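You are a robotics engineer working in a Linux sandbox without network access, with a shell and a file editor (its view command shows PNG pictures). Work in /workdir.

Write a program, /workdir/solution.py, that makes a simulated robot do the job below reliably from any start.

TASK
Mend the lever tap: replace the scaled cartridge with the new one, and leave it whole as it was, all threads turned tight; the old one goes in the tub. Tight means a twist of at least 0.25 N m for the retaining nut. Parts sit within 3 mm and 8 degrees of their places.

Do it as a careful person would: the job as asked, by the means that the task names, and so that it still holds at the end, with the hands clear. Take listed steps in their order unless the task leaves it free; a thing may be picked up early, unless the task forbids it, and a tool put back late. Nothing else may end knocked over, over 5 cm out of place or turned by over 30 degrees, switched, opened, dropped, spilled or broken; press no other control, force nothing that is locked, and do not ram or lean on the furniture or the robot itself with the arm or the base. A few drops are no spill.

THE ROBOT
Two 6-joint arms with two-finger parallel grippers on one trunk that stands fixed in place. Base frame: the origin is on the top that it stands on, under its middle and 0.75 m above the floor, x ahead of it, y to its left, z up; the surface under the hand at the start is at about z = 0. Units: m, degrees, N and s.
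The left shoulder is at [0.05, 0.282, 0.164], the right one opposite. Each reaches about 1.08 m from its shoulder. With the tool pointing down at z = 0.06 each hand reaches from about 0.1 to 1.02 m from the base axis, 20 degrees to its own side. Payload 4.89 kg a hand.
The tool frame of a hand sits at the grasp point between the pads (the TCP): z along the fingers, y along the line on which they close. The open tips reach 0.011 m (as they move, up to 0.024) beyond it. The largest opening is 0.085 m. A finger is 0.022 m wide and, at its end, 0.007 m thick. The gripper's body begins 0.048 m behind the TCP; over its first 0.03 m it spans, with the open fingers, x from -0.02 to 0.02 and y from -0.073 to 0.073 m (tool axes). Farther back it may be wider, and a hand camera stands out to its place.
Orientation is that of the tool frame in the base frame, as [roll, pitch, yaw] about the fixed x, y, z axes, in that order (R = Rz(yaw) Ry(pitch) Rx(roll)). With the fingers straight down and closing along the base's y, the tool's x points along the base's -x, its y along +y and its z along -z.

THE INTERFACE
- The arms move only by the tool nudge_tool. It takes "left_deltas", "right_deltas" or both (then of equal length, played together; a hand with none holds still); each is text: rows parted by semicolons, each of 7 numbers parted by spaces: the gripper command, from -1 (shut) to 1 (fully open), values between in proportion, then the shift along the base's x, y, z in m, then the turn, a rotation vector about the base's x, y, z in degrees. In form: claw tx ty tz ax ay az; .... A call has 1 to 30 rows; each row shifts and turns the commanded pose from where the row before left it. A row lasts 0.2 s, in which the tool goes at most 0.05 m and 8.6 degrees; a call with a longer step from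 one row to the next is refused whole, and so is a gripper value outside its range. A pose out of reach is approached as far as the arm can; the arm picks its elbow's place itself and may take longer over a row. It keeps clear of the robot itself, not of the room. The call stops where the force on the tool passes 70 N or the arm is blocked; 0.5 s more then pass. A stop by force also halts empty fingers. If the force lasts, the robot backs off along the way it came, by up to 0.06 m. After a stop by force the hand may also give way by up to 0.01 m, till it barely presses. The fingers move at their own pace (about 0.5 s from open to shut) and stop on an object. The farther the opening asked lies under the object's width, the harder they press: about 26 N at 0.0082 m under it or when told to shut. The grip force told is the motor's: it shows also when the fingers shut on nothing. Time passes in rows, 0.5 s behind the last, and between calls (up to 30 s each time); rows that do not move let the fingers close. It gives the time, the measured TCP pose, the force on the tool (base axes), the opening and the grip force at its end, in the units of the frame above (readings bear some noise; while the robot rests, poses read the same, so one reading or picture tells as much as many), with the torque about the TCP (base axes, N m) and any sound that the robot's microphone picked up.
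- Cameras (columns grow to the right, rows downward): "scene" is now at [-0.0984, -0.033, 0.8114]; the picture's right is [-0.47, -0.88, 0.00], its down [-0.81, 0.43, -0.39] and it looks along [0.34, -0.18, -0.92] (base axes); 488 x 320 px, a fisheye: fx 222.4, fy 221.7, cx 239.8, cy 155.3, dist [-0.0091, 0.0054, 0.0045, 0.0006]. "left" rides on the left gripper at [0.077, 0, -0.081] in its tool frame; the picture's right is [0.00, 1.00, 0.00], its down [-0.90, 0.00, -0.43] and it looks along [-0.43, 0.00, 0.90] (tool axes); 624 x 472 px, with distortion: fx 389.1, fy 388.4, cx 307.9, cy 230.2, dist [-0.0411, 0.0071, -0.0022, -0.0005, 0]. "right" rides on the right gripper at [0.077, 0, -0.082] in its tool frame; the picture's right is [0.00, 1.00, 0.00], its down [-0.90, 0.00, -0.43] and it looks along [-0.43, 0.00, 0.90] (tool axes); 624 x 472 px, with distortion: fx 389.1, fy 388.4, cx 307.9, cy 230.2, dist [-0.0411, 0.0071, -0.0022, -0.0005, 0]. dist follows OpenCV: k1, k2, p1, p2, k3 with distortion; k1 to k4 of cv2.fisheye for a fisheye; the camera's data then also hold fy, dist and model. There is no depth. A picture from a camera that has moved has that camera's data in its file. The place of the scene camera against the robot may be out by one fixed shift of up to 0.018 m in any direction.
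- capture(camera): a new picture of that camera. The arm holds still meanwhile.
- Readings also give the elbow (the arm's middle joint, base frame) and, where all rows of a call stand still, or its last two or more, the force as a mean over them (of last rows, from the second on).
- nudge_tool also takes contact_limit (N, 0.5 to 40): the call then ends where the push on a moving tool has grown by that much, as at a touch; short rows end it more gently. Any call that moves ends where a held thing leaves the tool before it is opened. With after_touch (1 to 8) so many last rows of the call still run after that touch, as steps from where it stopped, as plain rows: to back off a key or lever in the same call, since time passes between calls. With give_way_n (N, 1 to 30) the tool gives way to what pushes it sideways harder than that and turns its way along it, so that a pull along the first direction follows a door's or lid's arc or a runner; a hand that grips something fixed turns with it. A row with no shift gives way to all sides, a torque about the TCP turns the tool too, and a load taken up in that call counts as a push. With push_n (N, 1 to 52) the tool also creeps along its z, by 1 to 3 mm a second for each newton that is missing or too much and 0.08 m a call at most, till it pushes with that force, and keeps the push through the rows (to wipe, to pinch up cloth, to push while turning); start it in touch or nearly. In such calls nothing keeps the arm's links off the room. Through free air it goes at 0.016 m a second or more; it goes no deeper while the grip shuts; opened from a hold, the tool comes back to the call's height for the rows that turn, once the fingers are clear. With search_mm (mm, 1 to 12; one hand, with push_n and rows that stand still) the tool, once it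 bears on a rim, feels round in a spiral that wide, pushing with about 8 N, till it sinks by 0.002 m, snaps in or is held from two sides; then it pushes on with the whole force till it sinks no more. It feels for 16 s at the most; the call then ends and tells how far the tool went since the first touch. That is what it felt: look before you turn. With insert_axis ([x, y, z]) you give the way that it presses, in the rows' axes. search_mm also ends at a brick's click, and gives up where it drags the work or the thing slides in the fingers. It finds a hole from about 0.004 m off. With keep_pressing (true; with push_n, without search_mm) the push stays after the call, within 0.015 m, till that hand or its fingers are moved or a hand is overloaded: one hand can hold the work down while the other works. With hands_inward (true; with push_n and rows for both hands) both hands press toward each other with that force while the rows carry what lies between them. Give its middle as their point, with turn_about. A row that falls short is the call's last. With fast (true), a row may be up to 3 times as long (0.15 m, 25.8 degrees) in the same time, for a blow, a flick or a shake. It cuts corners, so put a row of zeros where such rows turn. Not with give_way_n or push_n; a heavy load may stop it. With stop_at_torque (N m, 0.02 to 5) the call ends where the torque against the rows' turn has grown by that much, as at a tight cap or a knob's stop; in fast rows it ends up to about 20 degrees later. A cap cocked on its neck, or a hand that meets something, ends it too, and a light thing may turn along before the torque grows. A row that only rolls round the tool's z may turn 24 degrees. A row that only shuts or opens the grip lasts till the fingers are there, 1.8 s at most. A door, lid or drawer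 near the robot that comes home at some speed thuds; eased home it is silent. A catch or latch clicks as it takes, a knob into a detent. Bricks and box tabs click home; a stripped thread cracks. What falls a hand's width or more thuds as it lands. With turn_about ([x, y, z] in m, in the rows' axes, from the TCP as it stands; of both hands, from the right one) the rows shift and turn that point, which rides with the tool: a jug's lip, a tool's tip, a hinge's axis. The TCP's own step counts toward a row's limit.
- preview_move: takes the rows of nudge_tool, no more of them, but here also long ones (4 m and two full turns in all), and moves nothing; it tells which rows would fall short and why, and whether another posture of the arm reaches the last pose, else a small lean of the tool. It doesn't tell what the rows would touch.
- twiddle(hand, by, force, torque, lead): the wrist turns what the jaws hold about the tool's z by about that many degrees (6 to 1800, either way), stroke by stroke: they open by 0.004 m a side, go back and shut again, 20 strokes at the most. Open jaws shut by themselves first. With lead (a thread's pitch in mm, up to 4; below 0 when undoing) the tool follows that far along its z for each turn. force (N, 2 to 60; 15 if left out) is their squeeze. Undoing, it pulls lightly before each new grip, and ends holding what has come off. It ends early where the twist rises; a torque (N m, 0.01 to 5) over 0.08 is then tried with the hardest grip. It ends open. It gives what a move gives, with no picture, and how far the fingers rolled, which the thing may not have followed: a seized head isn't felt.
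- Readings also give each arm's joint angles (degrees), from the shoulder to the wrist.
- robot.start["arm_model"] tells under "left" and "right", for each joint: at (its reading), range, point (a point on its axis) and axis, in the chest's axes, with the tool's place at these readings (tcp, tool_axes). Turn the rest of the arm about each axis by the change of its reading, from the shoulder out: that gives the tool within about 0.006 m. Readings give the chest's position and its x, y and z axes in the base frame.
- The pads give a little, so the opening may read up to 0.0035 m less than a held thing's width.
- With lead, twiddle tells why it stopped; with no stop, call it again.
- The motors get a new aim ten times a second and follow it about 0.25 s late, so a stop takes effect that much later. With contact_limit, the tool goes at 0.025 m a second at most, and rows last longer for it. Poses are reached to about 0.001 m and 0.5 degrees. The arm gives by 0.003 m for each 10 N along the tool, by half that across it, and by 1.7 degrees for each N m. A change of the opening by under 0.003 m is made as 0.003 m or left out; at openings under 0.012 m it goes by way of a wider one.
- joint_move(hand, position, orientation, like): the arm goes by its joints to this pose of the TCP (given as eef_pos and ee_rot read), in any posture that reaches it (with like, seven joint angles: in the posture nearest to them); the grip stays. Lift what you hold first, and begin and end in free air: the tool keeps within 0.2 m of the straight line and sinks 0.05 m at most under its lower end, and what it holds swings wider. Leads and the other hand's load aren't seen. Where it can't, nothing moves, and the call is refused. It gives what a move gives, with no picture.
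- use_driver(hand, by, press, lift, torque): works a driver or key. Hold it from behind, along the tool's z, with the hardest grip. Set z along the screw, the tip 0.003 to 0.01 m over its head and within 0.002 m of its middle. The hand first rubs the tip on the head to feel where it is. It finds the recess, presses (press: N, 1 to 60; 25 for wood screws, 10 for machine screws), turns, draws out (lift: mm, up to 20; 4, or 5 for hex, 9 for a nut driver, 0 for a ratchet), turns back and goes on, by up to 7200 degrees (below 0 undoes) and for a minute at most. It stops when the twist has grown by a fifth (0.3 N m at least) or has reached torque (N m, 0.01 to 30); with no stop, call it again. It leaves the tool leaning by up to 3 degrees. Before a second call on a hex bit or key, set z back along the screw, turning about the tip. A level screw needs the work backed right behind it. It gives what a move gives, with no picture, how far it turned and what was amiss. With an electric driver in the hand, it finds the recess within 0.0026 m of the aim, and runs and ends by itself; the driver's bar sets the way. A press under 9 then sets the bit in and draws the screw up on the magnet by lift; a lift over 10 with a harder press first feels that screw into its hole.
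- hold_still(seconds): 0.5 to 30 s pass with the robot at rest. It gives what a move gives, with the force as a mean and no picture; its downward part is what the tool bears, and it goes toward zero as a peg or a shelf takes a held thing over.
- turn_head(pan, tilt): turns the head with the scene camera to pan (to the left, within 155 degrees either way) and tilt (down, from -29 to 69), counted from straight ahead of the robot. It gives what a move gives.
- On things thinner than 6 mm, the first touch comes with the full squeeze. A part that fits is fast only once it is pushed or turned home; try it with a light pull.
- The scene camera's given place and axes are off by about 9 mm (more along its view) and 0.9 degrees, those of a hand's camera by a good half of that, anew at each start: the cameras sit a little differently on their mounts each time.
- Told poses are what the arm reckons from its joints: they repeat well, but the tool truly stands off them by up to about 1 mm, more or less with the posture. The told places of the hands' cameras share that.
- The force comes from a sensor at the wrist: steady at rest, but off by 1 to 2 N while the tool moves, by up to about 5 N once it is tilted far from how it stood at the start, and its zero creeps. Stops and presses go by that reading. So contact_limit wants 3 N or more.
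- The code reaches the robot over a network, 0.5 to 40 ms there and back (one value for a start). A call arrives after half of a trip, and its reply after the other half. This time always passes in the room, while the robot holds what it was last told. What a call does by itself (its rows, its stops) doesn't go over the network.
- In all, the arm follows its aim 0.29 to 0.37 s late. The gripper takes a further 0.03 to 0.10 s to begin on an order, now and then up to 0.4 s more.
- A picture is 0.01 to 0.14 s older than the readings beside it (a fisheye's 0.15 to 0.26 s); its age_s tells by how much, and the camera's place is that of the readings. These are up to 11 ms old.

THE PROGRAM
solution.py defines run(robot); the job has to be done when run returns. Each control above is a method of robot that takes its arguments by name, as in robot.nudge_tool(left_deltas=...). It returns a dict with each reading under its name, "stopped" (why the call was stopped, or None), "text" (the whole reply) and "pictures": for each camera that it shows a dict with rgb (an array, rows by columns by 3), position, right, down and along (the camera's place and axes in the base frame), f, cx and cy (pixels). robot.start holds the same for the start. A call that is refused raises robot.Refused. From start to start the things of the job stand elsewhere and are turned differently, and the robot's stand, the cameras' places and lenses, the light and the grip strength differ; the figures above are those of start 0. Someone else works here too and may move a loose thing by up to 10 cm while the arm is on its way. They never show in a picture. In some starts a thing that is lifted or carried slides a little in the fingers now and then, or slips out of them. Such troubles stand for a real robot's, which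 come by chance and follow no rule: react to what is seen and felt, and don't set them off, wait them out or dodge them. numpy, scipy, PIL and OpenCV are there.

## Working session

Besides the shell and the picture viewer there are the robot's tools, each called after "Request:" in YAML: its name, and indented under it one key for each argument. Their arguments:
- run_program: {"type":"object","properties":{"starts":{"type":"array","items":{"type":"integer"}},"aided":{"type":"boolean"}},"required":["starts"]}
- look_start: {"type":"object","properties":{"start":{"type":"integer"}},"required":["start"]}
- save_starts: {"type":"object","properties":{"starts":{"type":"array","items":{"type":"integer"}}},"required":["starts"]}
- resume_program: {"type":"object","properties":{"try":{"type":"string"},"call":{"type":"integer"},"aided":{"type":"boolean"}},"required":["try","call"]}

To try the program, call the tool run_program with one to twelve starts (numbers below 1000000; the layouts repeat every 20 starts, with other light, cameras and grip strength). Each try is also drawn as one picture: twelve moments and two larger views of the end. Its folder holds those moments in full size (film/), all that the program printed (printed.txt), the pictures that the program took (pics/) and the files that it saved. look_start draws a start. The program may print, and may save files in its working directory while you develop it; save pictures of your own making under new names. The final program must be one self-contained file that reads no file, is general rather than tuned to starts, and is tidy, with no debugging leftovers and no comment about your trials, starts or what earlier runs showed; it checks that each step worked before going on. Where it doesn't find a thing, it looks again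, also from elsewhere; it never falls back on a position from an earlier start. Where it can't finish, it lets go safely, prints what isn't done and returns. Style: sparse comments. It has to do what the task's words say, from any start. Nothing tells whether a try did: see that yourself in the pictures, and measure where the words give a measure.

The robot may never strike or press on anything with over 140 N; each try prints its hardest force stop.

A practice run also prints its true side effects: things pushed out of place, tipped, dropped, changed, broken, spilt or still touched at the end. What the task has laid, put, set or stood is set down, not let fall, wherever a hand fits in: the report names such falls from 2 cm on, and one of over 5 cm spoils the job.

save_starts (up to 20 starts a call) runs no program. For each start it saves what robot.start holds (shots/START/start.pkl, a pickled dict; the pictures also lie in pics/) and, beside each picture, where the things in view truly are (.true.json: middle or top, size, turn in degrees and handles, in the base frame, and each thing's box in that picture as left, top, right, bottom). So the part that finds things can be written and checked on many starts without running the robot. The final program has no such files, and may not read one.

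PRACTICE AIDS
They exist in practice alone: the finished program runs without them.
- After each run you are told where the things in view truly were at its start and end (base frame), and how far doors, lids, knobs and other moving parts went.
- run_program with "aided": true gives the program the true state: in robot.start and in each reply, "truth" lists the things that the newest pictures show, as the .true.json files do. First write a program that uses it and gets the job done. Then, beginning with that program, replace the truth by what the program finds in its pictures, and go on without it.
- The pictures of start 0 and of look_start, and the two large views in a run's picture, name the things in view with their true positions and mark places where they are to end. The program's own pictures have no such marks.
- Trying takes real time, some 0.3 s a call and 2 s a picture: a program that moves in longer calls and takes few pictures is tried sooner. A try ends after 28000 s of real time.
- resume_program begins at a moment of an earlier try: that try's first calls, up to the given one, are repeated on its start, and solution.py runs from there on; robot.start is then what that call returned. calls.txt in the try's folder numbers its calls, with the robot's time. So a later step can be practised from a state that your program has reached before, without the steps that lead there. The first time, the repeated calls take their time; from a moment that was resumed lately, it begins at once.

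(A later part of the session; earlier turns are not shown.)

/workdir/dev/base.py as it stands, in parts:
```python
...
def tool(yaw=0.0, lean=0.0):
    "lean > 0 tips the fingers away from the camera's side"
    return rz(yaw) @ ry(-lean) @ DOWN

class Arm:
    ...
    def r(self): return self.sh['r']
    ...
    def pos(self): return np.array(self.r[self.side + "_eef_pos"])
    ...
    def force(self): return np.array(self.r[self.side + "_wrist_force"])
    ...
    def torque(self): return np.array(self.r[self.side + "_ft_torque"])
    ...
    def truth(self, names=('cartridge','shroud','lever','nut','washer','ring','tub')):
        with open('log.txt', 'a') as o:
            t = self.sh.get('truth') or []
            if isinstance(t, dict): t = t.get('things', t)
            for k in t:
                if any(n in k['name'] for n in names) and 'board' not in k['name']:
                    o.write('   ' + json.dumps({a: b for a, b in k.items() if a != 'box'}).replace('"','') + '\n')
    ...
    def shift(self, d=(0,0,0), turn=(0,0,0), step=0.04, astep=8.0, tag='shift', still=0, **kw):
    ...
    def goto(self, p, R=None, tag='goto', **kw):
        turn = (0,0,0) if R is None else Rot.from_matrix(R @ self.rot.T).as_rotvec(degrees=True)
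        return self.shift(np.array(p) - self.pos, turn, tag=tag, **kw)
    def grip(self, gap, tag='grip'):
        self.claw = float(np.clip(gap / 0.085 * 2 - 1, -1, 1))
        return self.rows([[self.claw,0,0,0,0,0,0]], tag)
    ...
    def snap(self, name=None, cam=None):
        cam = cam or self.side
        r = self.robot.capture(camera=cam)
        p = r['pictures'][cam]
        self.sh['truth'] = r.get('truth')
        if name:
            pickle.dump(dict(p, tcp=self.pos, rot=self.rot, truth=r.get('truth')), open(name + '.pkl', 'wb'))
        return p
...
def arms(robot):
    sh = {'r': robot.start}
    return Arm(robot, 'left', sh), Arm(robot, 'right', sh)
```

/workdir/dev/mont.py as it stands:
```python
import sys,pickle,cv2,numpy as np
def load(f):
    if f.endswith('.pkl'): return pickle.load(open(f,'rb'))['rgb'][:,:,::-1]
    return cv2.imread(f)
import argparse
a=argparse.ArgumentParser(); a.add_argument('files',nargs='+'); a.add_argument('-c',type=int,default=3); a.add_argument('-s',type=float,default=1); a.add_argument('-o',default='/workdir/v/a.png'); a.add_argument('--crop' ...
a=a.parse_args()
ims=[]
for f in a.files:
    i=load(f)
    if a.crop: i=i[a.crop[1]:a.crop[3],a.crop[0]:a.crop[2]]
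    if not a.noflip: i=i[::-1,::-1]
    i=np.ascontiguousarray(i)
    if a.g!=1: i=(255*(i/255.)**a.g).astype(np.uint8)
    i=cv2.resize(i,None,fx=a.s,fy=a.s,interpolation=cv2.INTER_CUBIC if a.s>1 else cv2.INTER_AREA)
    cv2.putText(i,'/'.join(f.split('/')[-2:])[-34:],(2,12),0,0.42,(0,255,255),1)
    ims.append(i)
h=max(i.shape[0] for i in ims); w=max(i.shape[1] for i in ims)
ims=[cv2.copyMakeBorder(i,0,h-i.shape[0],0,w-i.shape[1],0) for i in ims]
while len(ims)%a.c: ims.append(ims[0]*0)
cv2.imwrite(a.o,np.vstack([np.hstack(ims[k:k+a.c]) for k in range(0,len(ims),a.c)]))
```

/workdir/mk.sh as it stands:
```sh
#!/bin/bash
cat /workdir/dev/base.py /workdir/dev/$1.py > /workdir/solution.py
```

```bash
cd /workdir; d=$(ls -d runs/* | tail -1); echo $d; grep -v "^r goto" $d/log.txt; cat $d/calls.txt | cut -c1-100 | tail -2; python3 dev/mont.py $d/r?.pkl -c 5 -s 1 --crop 130 130 490 472;  python3 dev/mont.py $d/side*.pkl -c 5 -s 2.5 --crop 240 160 390 340 -g 0.7 -o v/b.png
```

```text
runs/009_start0
r shift t=288.6 p=260.1 19.9 158.6 yaw=-159.7 z=0.1 0.0 F=0.2 0.3 -1.2 T=-0.04 0.04 -0.01 gap=49.9 gf=25.5  
r shift t=291.4 p=260.4 20.1 159.1 yaw=0.6 z=0.0 -0.2 F=0.2 0.4 -0.9 T=-0.09 0.02 0.00 gap=49.9 gf=25.7  
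   {name: thrust ring, centre: [0.26, 0.02, 0.099], size: [0.039, 0.039, 0.005], yaw: -90.0, tilt: 0, foot_top_z: [0.097, 0.102]}
   {name: retaining nut, centre: [0.26, 0.02, 0.145], size: [0.05, 0.05, 0.023], yaw: -156.0, tilt: 0, foot_top_z: [0.133, 0.157]}
r shift t=296.5 p=304.8 -170.4 30.9 yaw=0.0 z=-0.1 0.0 F=-0.4 0.2 0.5 T=-0.05 0.00 0.03 gap=49.9 gf=25.8 ['stopped in row 7 (right hand): the force on the tool changed by as much as was asked; the ']
r grip t=297.6 p=304.9 -170.4 30.9 yaw=0.0 z=-0.1 0.0 F=-0.4 0.2 0.4 T=-0.07 -0.03 0.02 gap=65.5 gf=0.1  
r shift t=298.7 p=304.7 -170.3 90.9 yaw=0.0 z=-0.1 0.1 F=-0.4 0.4 0.1 T=-0.06 -0.03 0.00 gap=65.5 gf=0.1  
   {name: retaining nut, centre: [0.304, -0.171, 0.017], size: [0.05, 0.05, 0.023], yaw: -157.0, tilt: 0, foot_top_z: [0.005, 0.028]}
r shift t=299.8 p=304.9 -170.1 160.4 yaw=0.0 z=-0.0 0.1 F=-0.5 0.6 0.1 T=-0.09 -0.06 -0.02 gap=65.5 gf=0.1  
r grip t=302.7 p=260.5 19.9 160.2 yaw=-0.0 z=-0.1 -0.1 F=-0.1 -0.1 0.5 T=0.03 -0.01 0.01 gap=54.9 gf=0.1  
r grip t=307.0 p=260.2 20.0 117.5 yaw=0.0 z=-0.1 0.0 F=-0.8 0.1 3.2 T=-0.01 0.00 0.01 gap=38.7 gf=25.9  
r shift t=309.3 p=259.7 19.7 156.5 yaw=0.0 z=-0.1 -0.1 F=0.1 0.2 -0.1 T=-0.04 0.03 0.00 gap=38.7 gf=26.1  
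   {name: thrust ring, centre: [0.26, 0.019, 0.139], size: [0.039, 0.039, 0.005], yaw: -90.0, tilt: 0, foot_top_z: [0.136, 0.141]}
   {name: scaled cartridge, centre: [0.259, 0.02, 0.089], size: [0.035, 0.039, 0.072], yaw: -90.0, tilt: 0, foot_top_z: [0.053, 0.125]}
r shift t=314.4 p=305.4 -90.0 27.7 yaw=0.0 z=0.0 -0.1 F=0.2 0.2 1.0 T=-0.01 -0.02 0.01 gap=38.7 gf=26.2 ['stopped in row 9 (right hand): the force on the tool changed by as much as was asked; the ']
   {name: thrust ring, centre: [0.305, -0.09, 0.01], size: [0.039, 0.039, 0.005], yaw: -90.0, tilt: 0, foot_top_z: [0.007, 0.013]}
r grip t=315.5 p=305.4 -90.1 27.7 yaw=0.0 z=-0.1 -0.1 F=-0.3 -0.2 0.4 T=-0.07 0.01 0.03 gap=54.9 gf=0.0  
r shift t=316.6 p=305.1 -90.2 88.2 yaw=0.0 z=-0.0 0.0 F=-0.1 0.1 0.1 T=-0.01 0.02 -0.02 gap=54.9 gf=0.0  
   {name: thrust ring, centre: [0.305, -0.091, 0.008], size: [0.039, 0.039, 0.005], yaw: -90.0, tilt: 0, foot_top_z: [0.005, 0.01]}
r shift t=317.8 p=305.4 -90.2 157.9 yaw=-0.1 z=0.0 0.0 F=0.1 0.3 0.2 T=-0.02 0.02 0.00 gap=54.9 gf=0.1  
r grip t=323.3 p=259.5 20.1 116.8 yaw=0.0 z=0.2 0.3 F=-0.3 0.4 0.1 T=-0.04 -0.07 0.00 gap=34.8 gf=26.2  
r shift t=324.7 p=259.5 20.1 116.8 yaw=0.0 z=0.1 0.3 F=-0.3 0.3 0.7 T=-0.05 -0.06 0.00 gap=34.8 gf=25.9  
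r shift t=326.0 p=259.5 20.1 117.9 yaw=0.0 z=0.1 0.3 F=-0.3 0.5 -0.2 T=-0.06 -0.04 0.02 gap=34.8 gf=25.5  
r shift t=327.3 p=259.6 20.2 118.6 yaw=0.0 z=0.1 0.3 F=-0.4 0.4 -0.6 T=-0.04 -0.05 0.02 gap=34.8 gf=25.8  
r shift t=328.6 p=259.4 20.1 120.1 yaw=0.0 z=0.1 0.3 F=-0.4 0.3 -0.5 T=-0.03 -0.03 0.01 gap=34.8 gf=25.2  
r shift t=329.9 p=259.5 20.1 120.9 yaw=0.0 z=0.1 0.3 F=-0.5 0.4 -0.9 T=-0.04 -0.04 0.01 gap=34.8 gf=25.6  
r shift t=331.2 p=259.4 20.4 121.7 yaw=0.0 z=0.1 0.3 F=-0.1 0.4 -0.6 T=-0.05 0.00 0.01 gap=34.8 gf=25.8  
r shift t=332.5 p=259.6 20.4 123.0 yaw=0.0 z=0.1 0.3 F=-0.1 0.6 -0.6 T=-0.09 -0.01 -0.01 gap=34.8 gf=25.9  
r shift t=333.8 p=259.5 20.3 123.9 yaw=0.0 z=0.1 0.3 F=-0.2 0.7 -0.7 T=-0.11 -0.01 -0.01 gap=34.8 gf=25.1  
   {name: scaled cartridge, centre: [0.259, 0.02, 0.096], size: [0.035, 0.039, 0.072], yaw: -90.0, tilt: 0, foot_top_z: [0.06, 0.132]}
   {name: lever tap, centre: [0.236, 0.02, 0.048], size: [0.14, 0.159, 0.086], yaw: -90.0, tilt: 0, foot_top_z: [0.005, 0.091]}
196 333.8 s nudge_tool
197 333.8 s capture
```

View /workdir/v/a.png

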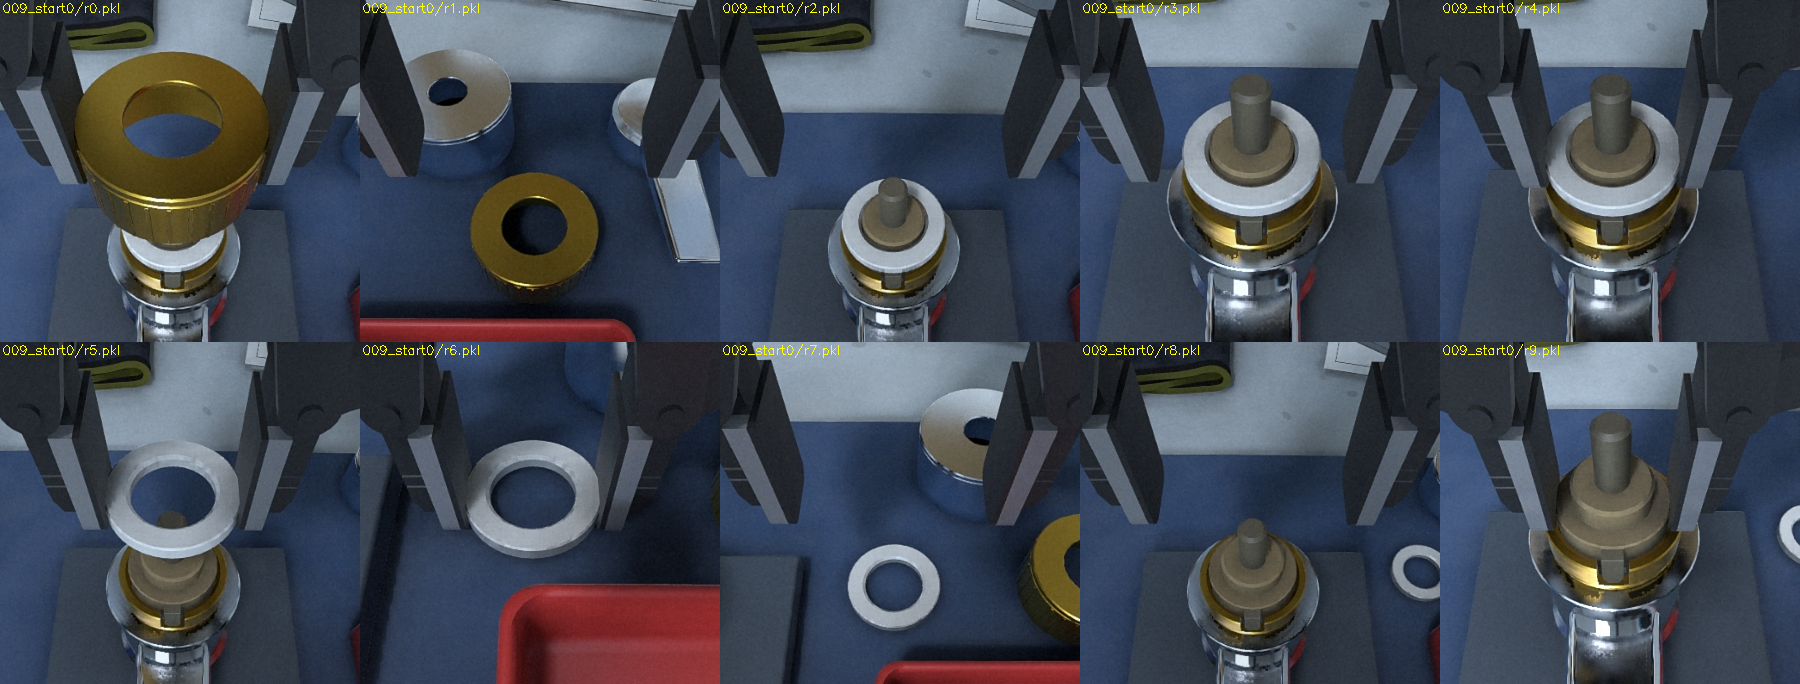

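View /workdir/v/b.png

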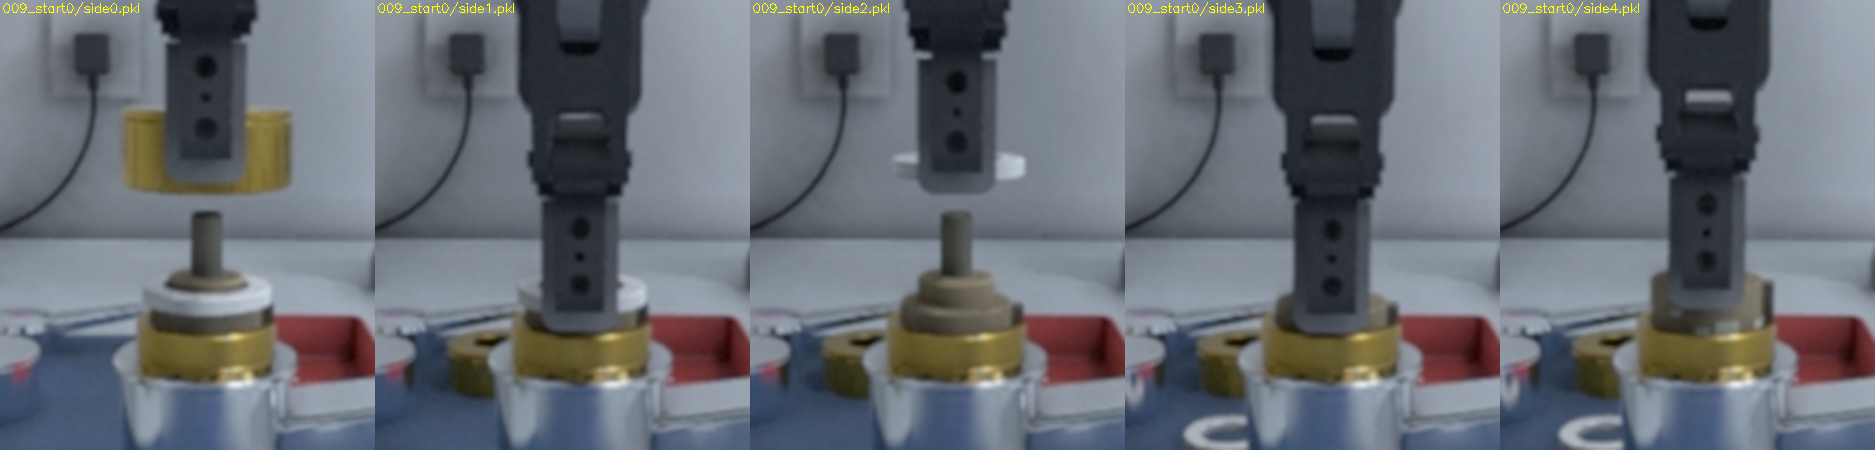

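```bash
cd /workdir; cat > dev/e9.py <<'EOF'
def run(robot):
    L, R = arms(robot)
    R.claw = -1
    tap = np.array([0.26, 0.02, 0.0])
    R.shift([0, 0, 0.05], step=0.005)
    R.snap('r0'); L.snap('side0'); L.truth(['scaled'])
    R.goto([0.22, -0.145, 0.17], tool(0))
    R.goto([0.22, -0.145, 0.085], tool(0))
    R.shift([0, 0, -0.025], contact_limit=4, step=0.002)
    R.grip(0.055)
    R.shift([0, 0, 0.06])
    R.snap('r1'); R.truth(['scaled'])
    R.shift([0, 0, 0.04])
    R.goto(tap + [0, 0, 0.15], tool(0))
    R.snap('r2')
    R.goto(tap + [0.07, 0, 0.13], tool(0))
    R.snap('r3')
    R.goto(tap + [0.07, 0, 0.2], tool(0))
    L.goto([0.3, 0.25, 0.3], tool(-90))
    L.goto([0.33, 0.36, 0.42], tool(0))
    c = np.array([0.212, 0.178, 0])
    R.goto(c + [0, 0, 0.2], tool(69))
    R.goto(c + [0, 0, 0.11], tool(69))
    R.snap('r4')
    R.goto(c + [0, 0, 0.0675], tool(69), contact_limit=6)
    R.grip(0)
    R.shift([0, 0, 0.11], step=0.02)
    R.snap('r5'); R.truth(['new'])
    R.goto(tap + [0, 0, 0.175], tool(0))
    R.goto(tap + [0, 0, 0.165], tool(0))
    R.snap('r6'); R.truth(['new'])
    for i in range(6):
        R.shift([0, 0, -0.009], contact_limit=5, step=0.002)
        if R.r['stopped']: break
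    R.snap('r7'); R.truth(['new'])
EOF
./mk.sh e9
```

```text
(no output)
```

Request:
resume_program:
  try: "009_start0"
  call: 197
  aided: true

```text
start 0: the program ran to its end; ended at 371 s after 30 calls; force stops 0; side effects: mix new is still touched; picture: runs/010_start0/film.png
truly, at the start (base frame, m): new cartridge middle [0.212, 0.178, 0.041], turned -21.0 degrees; shroud middle [0.26, 0.02, 0.094], turned -90.0 degrees; tap lever middle [0.229, 0.02, 0.124], turned -90.0 degrees; scrap tray top [0.22, -0.145, 0.009], turned -90.0 degrees; blue cold water paddle middle [0.45, 0.348, 0.2], turned to -0.0 degrees (shut 0.0, open 20.0); bottle seat middle [0.613, 0.396, 0.353], turned -92.0 degrees; red hot water paddle middle [0.454, 0.451, 0.2], turned to -0.0 degrees (shut 0.0, open 20.0); water dispenser middle [0.59, 0.397, 0.193], turned -92.0 degrees; leaflet middle [0.567, -0.266, 0.133], turned -102.0 degrees; drip tray grille middle [0.482, 0.402, 0.028], turned -92.0 degrees; drip tray middle [0.482, 0.402, 0.019], turned -92.0 degrees; grey and yellow cloth middle [0.573, 0.123, 0.011], its own corners [[0.491, 0.19, 0.003], [0.442, 0.195, 0.003], [0.55, 0.228, 0.003], [0.482, 0.155, 0.008]], 32% lying open
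truly, at the end (base frame, m): new cartridge middle [0.261, 0.019, 0.126], turned -90.0 degrees; thrust ring middle [0.49, -0.029, 0.003], turned 25.0 degrees; retaining nut middle [0.304, -0.171, 0.017], turned -157.0 degrees; shroud middle [0.37, -0.131, 0.02], turned -90.0 degrees; tap lever middle [0.339, -0.231, 0.02], turned -90.0 degrees; scaled cartridge middle [0.542, -0.005, 0.016], turned -10.0 degrees; scrap tray top [0.22, -0.145, 0.009], turned -90.0 degrees; lever tap middle [0.236, 0.02, 0.048], turned -90.0 degrees; lever tap kit board middle [0.285, 0.02, 0.003], turned -90.0 degrees; tub middle [0.22, -0.145, 0.02], turned -90.0 degrees; blue cold water paddle middle [0.45, 0.348, 0.2], turned to -0.0 degrees (shut 0.0, open 20.0); red hot water paddle middle [0.454, 0.451, 0.2], turned to -0.0 degrees (shut 0.0, open 20.0); bottle seat middle [0.613, 0.396, 0.353], turned -92.0 degrees; grey and yellow cloth middle [0.573, 0.123, 0.011], its own corners [[0.491, 0.19, 0.003], [0.442, 0.196, 0.003], [0.55, 0.228, 0.003], [0.482, 0.155, 0.008]], 32% lying open; water dispenser middle [0.59, 0.397, 0.193], turned -92.0 degrees; leaflet middle [0.567, -0.266, 0.133], turned -102.0 degrees
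truly, parts that move: blue cold water paddle turns from 0 (shut) to 20 (open) degrees: -0 at the start, -0 to -0 on the way, -0 at the end; red hot water paddle turns from 0 (shut) to 20 (open) degrees: -0 at the start, -0 to -0 on the way, -0 at the end
```

```bash
cd /workdir; d=$(ls -d runs/* | tail -1); echo $d; grep -v "^r goto" $d/log.txt; cat $d/calls.txt | cut -c1-100 | tail -2; python3 dev/mont.py $d/r?.pkl -c 4 -s 1 --crop 100 50 520 472
```

```text
runs/010_start0
r shift t=335.3 p=259.9 17.5 203.5 yaw=0.2 z=0.1 -0.8 F=-0.1 0.3 -0.2 T=-0.06 0.01 0.00 gap=0.0 gf=20.7  
   {name: scaled cartridge, centre: [0.266, 0.004, 0.11], size: [0.035, 0.039, 0.072], yaw: -124.0, tilt: 70, foot_top_z: [0.073, 0.147]}
r shift t=341.6 p=219.4 -146.1 60.9 yaw=-0.1 z=-0.0 -0.1 F=-0.4 0.2 0.3 T=-0.03 -0.04 0.02 gap=0.0 gf=21.0  
r grip t=342.9 p=219.4 -146.1 60.8 yaw=-0.1 z=-0.0 -0.1 F=-0.5 0.2 0.2 T=-0.04 -0.06 0.02 gap=54.9 gf=0.0  
r shift t=344.0 p=219.4 -146.0 120.6 yaw=-0.1 z=0.1 -0.1 F=-0.4 0.1 0.0 T=-0.04 -0.02 -0.01 gap=54.9 gf=0.0  
   {name: scaled cartridge, centre: [0.266, 0.004, 0.11], size: [0.035, 0.039, 0.072], yaw: -124.0, tilt: 70, foot_top_z: [0.073, 0.147]}
r shift t=345.0 p=219.2 -145.9 160.8 yaw=-0.1 z=0.1 -0.1 F=-0.2 0.4 -0.2 T=-0.07 -0.03 0.00 gap=54.9 gf=0.1  
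l goto t=351.1 p=300.0 249.8 299.9 yaw=-90.0 z=0.2 -0.2 F=0.5 -0.5 0.3 T=0.07 0.07 0.00 gap=85.3 gf=0.0  
l goto t=354.2 p=329.6 360.3 419.6 yaw=0.0 z=-0.4 -0.3 F=-0.5 -0.3 0.3 T=0.04 -0.07 -0.01 gap=85.3 gf=0.1  
r grip t=362.2 p=212.2 178.0 67.6 yaw=69.0 z=0.3 0.1 F=-0.3 0.6 0.4 T=-0.10 -0.01 0.00 gap=34.8 gf=26.1  
r shift t=364.1 p=211.8 177.5 177.1 yaw=69.0 z=0.0 -0.2 F=-0.3 0.3 -0.6 T=-0.08 -0.02 -0.02 gap=34.8 gf=26.0  
   {name: new cartridge, centre: [0.213, 0.177, 0.151], size: [0.035, 0.039, 0.072], yaw: -21.0, tilt: 1, foot_top_z: [0.114, 0.187]}
   {name: new cartridge, centre: [0.261, 0.019, 0.139], size: [0.035, 0.039, 0.072], yaw: -90.0, tilt: 1, foot_top_z: [0.103, 0.175]}
r shift t=369.3 p=260.0 19.7 155.8 yaw=-0.0 z=0.2 -0.0 F=-0.2 0.7 -0.3 T=-0.13 -0.02 -0.01 gap=34.8 gf=25.8  
r shift t=370.9 p=259.6 19.8 152.0 yaw=0.1 z=0.1 0.0 F=-1.3 1.0 0.5 T=-0.10 0.06 0.01 gap=34.8 gf=26.2 ['stopped in row 5 (right hand): the force on the tool changed by as much as was asked; the ']
   {name: new cartridge, centre: [0.261, 0.019, 0.126], size: [0.035, 0.039, 0.072], yaw: -90.0, tilt: 1, foot_top_z: [0.089, 0.162]}
226 370.9 s nudge_tool
227 370.9 s capture
```

View /workdir/v/a.png

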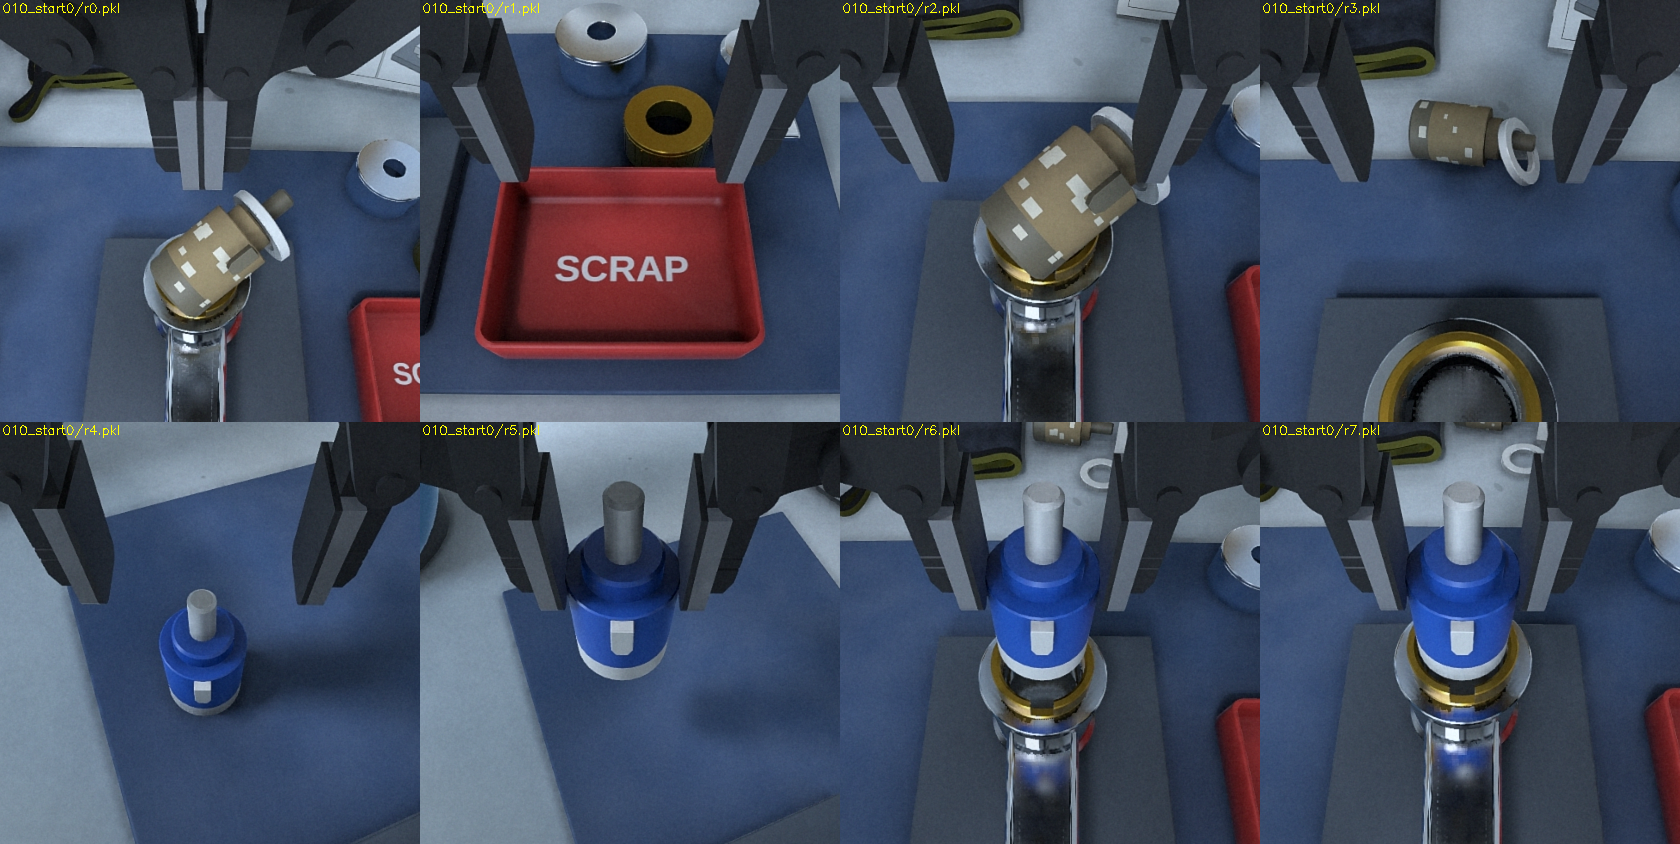

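```bash
cd /workdir; paste <(sed -n '150,199p' runs/009_start0/calls.txt) <(sed -n '150,199p' runs/010_start0/calls.txt) | awk 'NR%3==1'; cat runs/010_start0/printed.txt | head; head -5 runs/010_start0/log.txt;  for r in 004 005 006 007 008 009 010; do sed -n '53p;75p;103p;115p;152p' runs/${r}_start0/calls.txt | tr '\n' ';'; echo; done
```

```text
150 285.0 s nudge_tool	150 285.0 s nudge_tool
153 288.6 s nudge_tool	153 288.6 s nudge_tool
156 291.4 s capture	156 291.4 s capture
159 296.5 s nudge_tool	159 295.8 s nudge_tool
162 298.7 s capture	162 298.0 s capture
165 301.6 s capture	165 300.9 s capture
168 305.2 s capture	168 304.5 s capture
171 307.0 s capture	171 306.5 s capture
174 309.3 s capture	174 309.0 s capture
177 314.4 s nudge_tool	177 314.2 s nudge_tool
180 316.6 s nudge_tool	180 316.6 s nudge_tool
183 319.1 s nudge_tool	183 319.1 s nudge_tool
186 323.3 s nudge_tool	186 322.1 s nudge_tool
189 324.7 s nudge_tool	189 323.4 s nudge_tool
192 328.6 s nudge_tool	192 327.3 s nudge_tool
195 332.5 s nudge_tool	195 331.2 s nudge_tool
	198 335.3 s nudge_tool
r shift t=335.3 p=259.9 17.5 203.5 yaw=0.2 z=0.1 -0.8 F=-0.1 0.3 -0.2 T=-0.06 0.01 0.00 gap=0.0 gf=20.7  
   {name: scaled cartridge, centre: [0.266, 0.004, 0.11], size: [0.035, 0.039, 0.072], yaw: -124.0, tilt: 70, foot_top_z: [0.073, 0.147]}
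r goto t=337.0 p=220.3 -143.6 169.7 yaw=-0.1 z=0.1 -0.1 F=-0.2 0.8 0.2 T=-0.15 0.00 0.02 gap=0.0 gf=20.9  
r goto t=338.3 p=219.2 -145.9 85.4 yaw=-0.1 z=-0.0 -0.2 F=-0.3 0.3 0.0 T=-0.06 -0.04 0.00 gap=0.0 gf=21.2  
r shift t=341.6 p=219.4 -146.1 60.9 yaw=-0.1 z=-0.0 -0.1 F=-0.4 0.2 0.3 T=-0.03 -0.04 0.02 gap=0.0 gf=21.0  
53 52.6 s nudge_tool;
53 52.6 s nudge_tool;75 62.0 s capture;
53 52.6 s nudge_tool;75 62.0 s capture;103 99.6 s capture;
53 52.6 s nudge_tool;75 62.0 s capture;103 99.6 s capture;115 240.3 s capture;
53 52.6 s nudge_tool;75 62.0 s capture;103 99.6 s capture;115 240.3 s capture;152 285.4 s capture;
53 52.6 s nudge_tool;75 62.0 s capture;103 99.6 s capture;115 240.3 s capture;152 286.3 s capture;
53 52.6 s nudge_tool;75 62.0 s capture;103 99.6 s capture;115 240.3 s capture;152 286.3 s capture;
```

View /workdir/runs/010_start0/film.png

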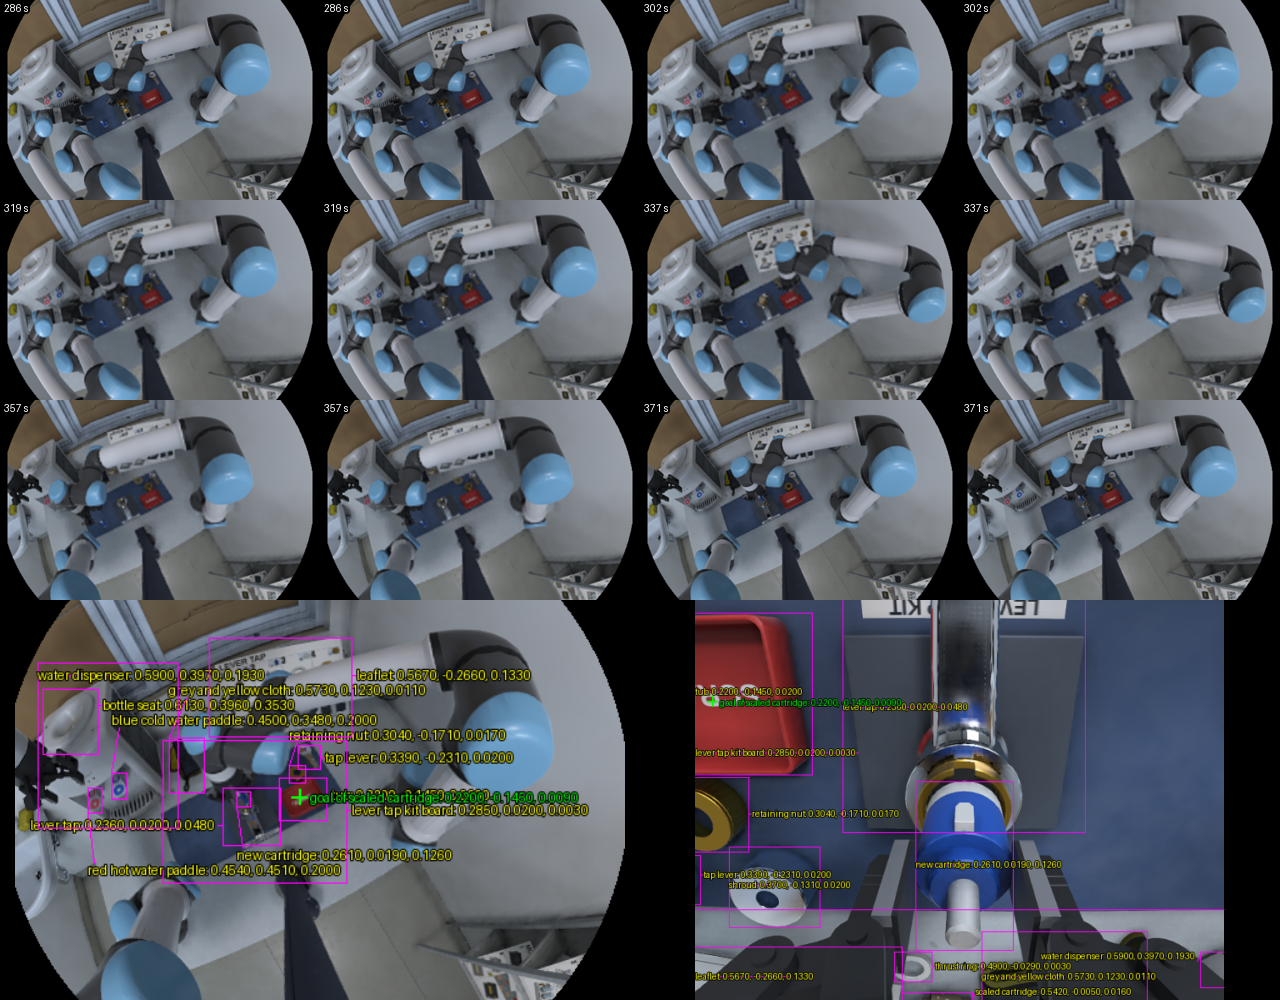

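```bash
cd /workdir; cat > dev/a1.py <<'EOF'
MAT = 0.005
PARTS = {  # seat z, tcp over foot, width, park offset
    'tap lever': (0.109, 0.0240, 0.046, (0.11, -0.25)),
    'shroud': (0.079, 0.0230, 0.057, (0.11, -0.15)),
    'retaining nut': (0.082, 0.0235, 0.050, (0.045, -0.195)),
    'thrust ring': (0.097, 0.0238, 0.039, (0.045, -0.11)),
    'scaled cartridge': (0.053, 0.0775, 0.010, None),
    'new cartridge': (0.053, 0.0775, 0.010, None),
}
def run(robot):
    L, R = arms(robot)
    n = [0]
    def note(s):
        open('log.txt', 'a').write(s + '\n')
    def snap(tag, name=None):
        n[0] += 1
        R.snap(f"{n[0]:03d}_{tag}".replace(' ', ''))
        if name:
            t = get(name)
            if t:
                note(f"   # {tag}: rel={np.round((np.array(t['centre']) - R.pos) * 1000, 1)} {t['centre']} yaw={t['yaw']} tilt={t['tilt']}")
            return t
    def get(name, src=None):
        t = src or R.sh['truth']
        if isinstance(t, dict): t = t['things']
        return next((k for k in t if k['name'] == name), None)
    def fine(p, rot):
        R.goto(p, rot)
        for i in range(2):
            if np.linalg.norm(R.pos - p) < 0.0004: break
            R.goto(p, rot)
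    def axis(t):
        c = np.array(t['centre'][:2]); a = math.radians(t['yaw'] - 90)
        k = {'tap lever': 0.0305, 'new cartridge': 0.0018, 'scaled cartridge': 0.0018}.get(t['name'], 0)
        return c - k * np.array([math.cos(a), math.sin(a)])
    def P(xy, z): return np.array([xy[0], xy[1], z])
    st = robot.start['truth']
    tap = axis(get('shroud', st)); tub = np.array(get('scrap tray', st)['top'][:2]); car = get('new cartridge', st)
    L.shift([0, 0, 0.45 - L.pos[2]])
    L.goto([0.33, 0.42, 0.47], tool(0))
    R.shift([0, 0, max(0, 0.36 - R.pos[2])])
    R.goto(P(tap + [0.02, 0], 0.33), tool(0, -15)); snap('over')
    for yaw, z, dx, dy in [(0, .26, 0, 0), (-110, .26, 0, 0), (-110, .175, 0, 0), (0, .175, 0, 0), (90, .175, 0, 0), (180, .175, 0, 0), (180, .26, 0, 0), (90, .26, 0, 0), (0, .21, 0.04, 0.06), (0, .21, 0.04, -0.06)]:
        if abs(yaw - R.yaw) % 360 > 100: R.shift(turn=[0, 0, ((yaw - R.yaw + 180) % 360 - 180)], astep=23)
        R.goto(P(tap + [dx, dy], z), tool(yaw)); snap('cal')
    def pick(name, xy, foot, yaw):
        _, h, w, _ = PARTS[name]
        R.goto(P(xy, max(R.pos[2], foot + h + 0.045)), tool(yaw))
        R.grip(max(w + 0.02, 0.05))
        R.goto(P(xy, foot + h + 0.045), tool(yaw))
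        t = snap('hover ' + name, name)
        if foot < 0.02 and t:
            xy = axis(t)
            if name in ('tap lever', 'new cartridge'): yaw = (t['yaw'] + 90 + 130) % 360 - 130
            R.shift(turn=[0, 0, yaw - ((R.yaw + 130) % 360 - 130)], astep=23)
            R.goto(P(xy, foot + h + 0.045), tool(yaw)); snap('hover2 ' + name)
        fine(P(xy, foot + h), tool(yaw))
        R.grip(0)
        snap('grip ' + name, name)
    def lift(name):
        _, h, w, _ = PARTS[name]
        R.shift([0, 0, 0.135 + h - R.pos[2]], step=0.01, tag='lift')
        snap('lifted ' + name, name)
    def down(name, xy, foot=MAT):
        _, h, w, _ = PARTS[name]
        R.goto(P(xy, R.pos[2]))
        R.goto(P(xy, foot + h + 0.025))
        snap('carried ' + name, name)
        R.shift([0, 0, -0.03], contact_limit=4, step=0.002, tag='set')
        R.grip(max(w + 0.02, 0.05))
        R.shift([0, 0, 0.045])
        snap('set ' + name, name)
        R.goto(P(xy, 0.17))
    for name in ['tap lever', 'shroud']:
        pick(name, tap, PARTS[name][0], 0); lift(name); down(name, tap + PARTS[name][3])
    name = 'retaining nut'
    R.goto(P(tap, 0.15), tool(0)); snap('hover ' + name, name)
    z = 0.1055
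    def roll(a, dz=0, **kw):
        k = math.ceil(abs(a) / 23)
        try:
            return R.shift([0, 0, dz], turn=[0, 0, a], astep=23, tag='roll', still=2, **kw)
        except robot.Refused as e:
            note(str(e))
            return R.shift([0, 0, dz], turn=[0, 0, a], astep=8, tag='roll', still=2, **kw)
    R.shift(turn=[0, 0, -120], astep=23)
    for k in range(6):
        fine(P(tap, z), tool(-120))
        R.grip(0)
        R.shift([0, 0, 0.001])
        roll(300, 0.0015 * 300 / 360, stop_at_torque=0.6)
        z += 0.0015 * 300 / 360
        R.shift([0, 0, 0.0015], still=2, tag='pull')
        if R.force[2] > -2.5: break
        R.shift([0, 0, -0.0025])
        R.grip(0.064)
        R.shift(turn=[0, 0, -300], astep=23)
    snap('free', name)
    lift(name)
    R.shift(turn=[0, 0, -180], astep=23)
    down(name, tap + PARTS[name][3])
    name = 'thrust ring'
    pick(name, tap, PARTS[name][0], 0); lift(name); down(name, tap + PARTS[name][3])
    name = 'scaled cartridge'
    pick(name, tap, PARTS[name][0], 0)
    R.shift([0, 0, 0.053], step=0.01, tag='lift'); snap('lifted ' + name, name)
    down(name, tub, 0.009)
    R.goto(P(tap, 0.17), tool(0)); snap('empty')
    R.goto(P(tap + [0.04, 0], 0.17), tool(0)); snap('empty')
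    def insert(name, lim=5):
        seat, h, w, _ = PARTS[name]
        top = 0.101 if 'cart' in name else 0.135
        R.shift([0, 0, top + h - R.pos[2]], step=0.02, tag='lift'); snap('lifted ' + name, name)
        R.shift(turn=[0, 0, -((R.yaw + 130) % 360 - 130)], astep=23)
        fine(P(tap, top + h), tool(0)); snap('above ' + name, name)
        R.shift([0, 0, seat - top - 0.003], contact_limit=lim, step=0.002, tag='insert')
        snap('inserted ' + name, name)
    def leave(name):
        R.grip(max(PARTS[name][2] + 0.02, 0.05)); R.shift([0, 0, 0.045]); snap('left ' + name, name)
    name = 'new cartridge'
    pick(name, axis(car), MAT, 0); insert(name)
    R.shift([0, 0, -0.003], still=2, tag='push'); leave(name)
    name = 'thrust ring'
    pick(name, tap + PARTS[name][3], MAT, 0); insert(name); leave(name)
    name = 'retaining nut'
    R.goto(P(tap, 0.17))
    pick(name, tap + PARTS[name][3], MAT, 0); insert(name)
    R.shift([0, 0, -0.001], still=2, tag='push')
    roll(180)
    for k in range(7):
        z0 = R.pos[2]
        r = roll(-300, -0.0015 * 300 / 360, stop_at_torque=0.2)
        snap('screwed', name)
        if r['stopped']: break
        R.grip(0.064)
        R.shift(turn=[0, 0, 300], astep=23)
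        R.grip(0)
    for k in range(12):
        if R.torque[2] > 0.42: break
        roll(-2)
    snap('tight', name)
    leave(name)
    R.shift(turn=[0, 0, -((R.yaw + 130) % 360 - 130)], astep=23)
    for name in ['shroud', 'tap lever']:
        R.goto(P(tap, 0.17))
        pick(name, tap + PARTS[name][3], MAT, 0); insert(name)
        for k in range(8):
            R.shift([0, 0, -0.001], still=2, tag='push')
            if R.force[2] > 18: break
        snap('pushed', name)
        leave(name)
    R.shift([0, 0, 0.1]); snap('end')
EOF
./mk.sh a1
```

```text
(no output)
```

Request:
run_program:
  starts: [1]
  aided: true

```text
start 1: the program ran to its end; ended at 406 s after 328 calls; force stops 10, the hardest at 97 N; side effects: mix base was pushed out of place; picture: runs/011_start1/film.png
truly, at the start (base frame, m): new cartridge middle [0.2, 0.165, 0.041], turned -102.0 degrees; shroud middle [0.26, 0.02, 0.094], turned -90.0 degrees; tap lever middle [0.229, 0.02, 0.124], turned -90.0 degrees; scrap tray top [0.22, -0.145, 0.009], turned -90.0 degrees; blue cold water paddle middle [0.45, 0.348, 0.2], turned to -0.0 degrees (shut 0.0, open 20.0); bottle seat middle [0.613, 0.396, 0.353], turned -92.0 degrees; leaflet middle [0.573, -0.282, 0.133], turned -84.0 degrees; red hot water paddle middle [0.454, 0.451, 0.2], turned to -0.0 degrees (shut 0.0, open 20.0); water dispenser middle [0.59, 0.397, 0.193], turned -92.0 degrees; grey and yellow cloth middle [0.573, 0.123, 0.011], its own corners [[0.491, 0.19, 0.003], [0.442, 0.195, 0.003], [0.55, 0.228, 0.003], [0.482, 0.155, 0.008]], 32% lying open; drip tray grille middle [0.482, 0.402, 0.028], turned -92.0 degrees; drip tray middle [0.482, 0.402, 0.019], turned -92.0 degrees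; lever tap kit board middle [0.285, 0.02, 0.003], turned -90.0 degrees; dispenser cord middle [0.68, -0.277, -0.073]; tub middle [0.22, -0.145, 0.02], turned -90.0 degrees; lever tap middle [0.235, 0.02, 0.048], turned -90.0 degrees
truly, at the end (base frame, m): new cartridge middle [0.184, 0.174, 0.041], turned -100.0 degrees; thrust ring middle [0.285, -0.126, 0.099], turned 85.0 degrees; retaining nut middle [0.285, -0.126, 0.095], turned -180.0 degrees; shroud middle [0.284, 0.022, 0.034], turned 178.0 degrees; tap lever middle [0.347, -0.279, 0.016], turned -49.0 degrees; scaled cartridge middle [0.287, -0.126, 0.089], turned 85.0 degrees; scrap tray top [0.179, -0.127, 0.009], turned -91.0 degrees; lever tap kit board middle [0.272, 0.031, 0.003], turned -88.0 degrees; lever tap middle [0.31, -0.126, 0.048], turned 89.0 degrees; bottle seat middle [0.613, 0.396, 0.353], turned -92.0 degrees; red hot water paddle middle [0.454, 0.451, 0.2], turned to -0.0 degrees (shut 0.0, open 20.0); blue cold water paddle middle [0.45, 0.348, 0.2], turned to -0.0 degrees (shut 0.0, open 20.0); tub middle [0.179, -0.127, 0.02], turned -91.0 degrees; water dispenser middle [0.59, 0.397, 0.193], turned -92.0 degrees; grey and yellow cloth middle [0.573, 0.123, 0.011], its own corners [[0.491, 0.19, 0.003], [0.442, 0.195, 0.003], [0.55, 0.228, 0.003], [0.482, 0.155, 0.008]], 32% lying open
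truly, parts that move: blue cold water paddle turns from 0 (shut) to 20 (open) degrees: -0 at the start, -0 to -0 on the way, -0 at the end; red hot water paddle turns from 0 (shut) to 20 (open) degrees: -0 at the start, -0 to -0 on the way, -0 at the end
```

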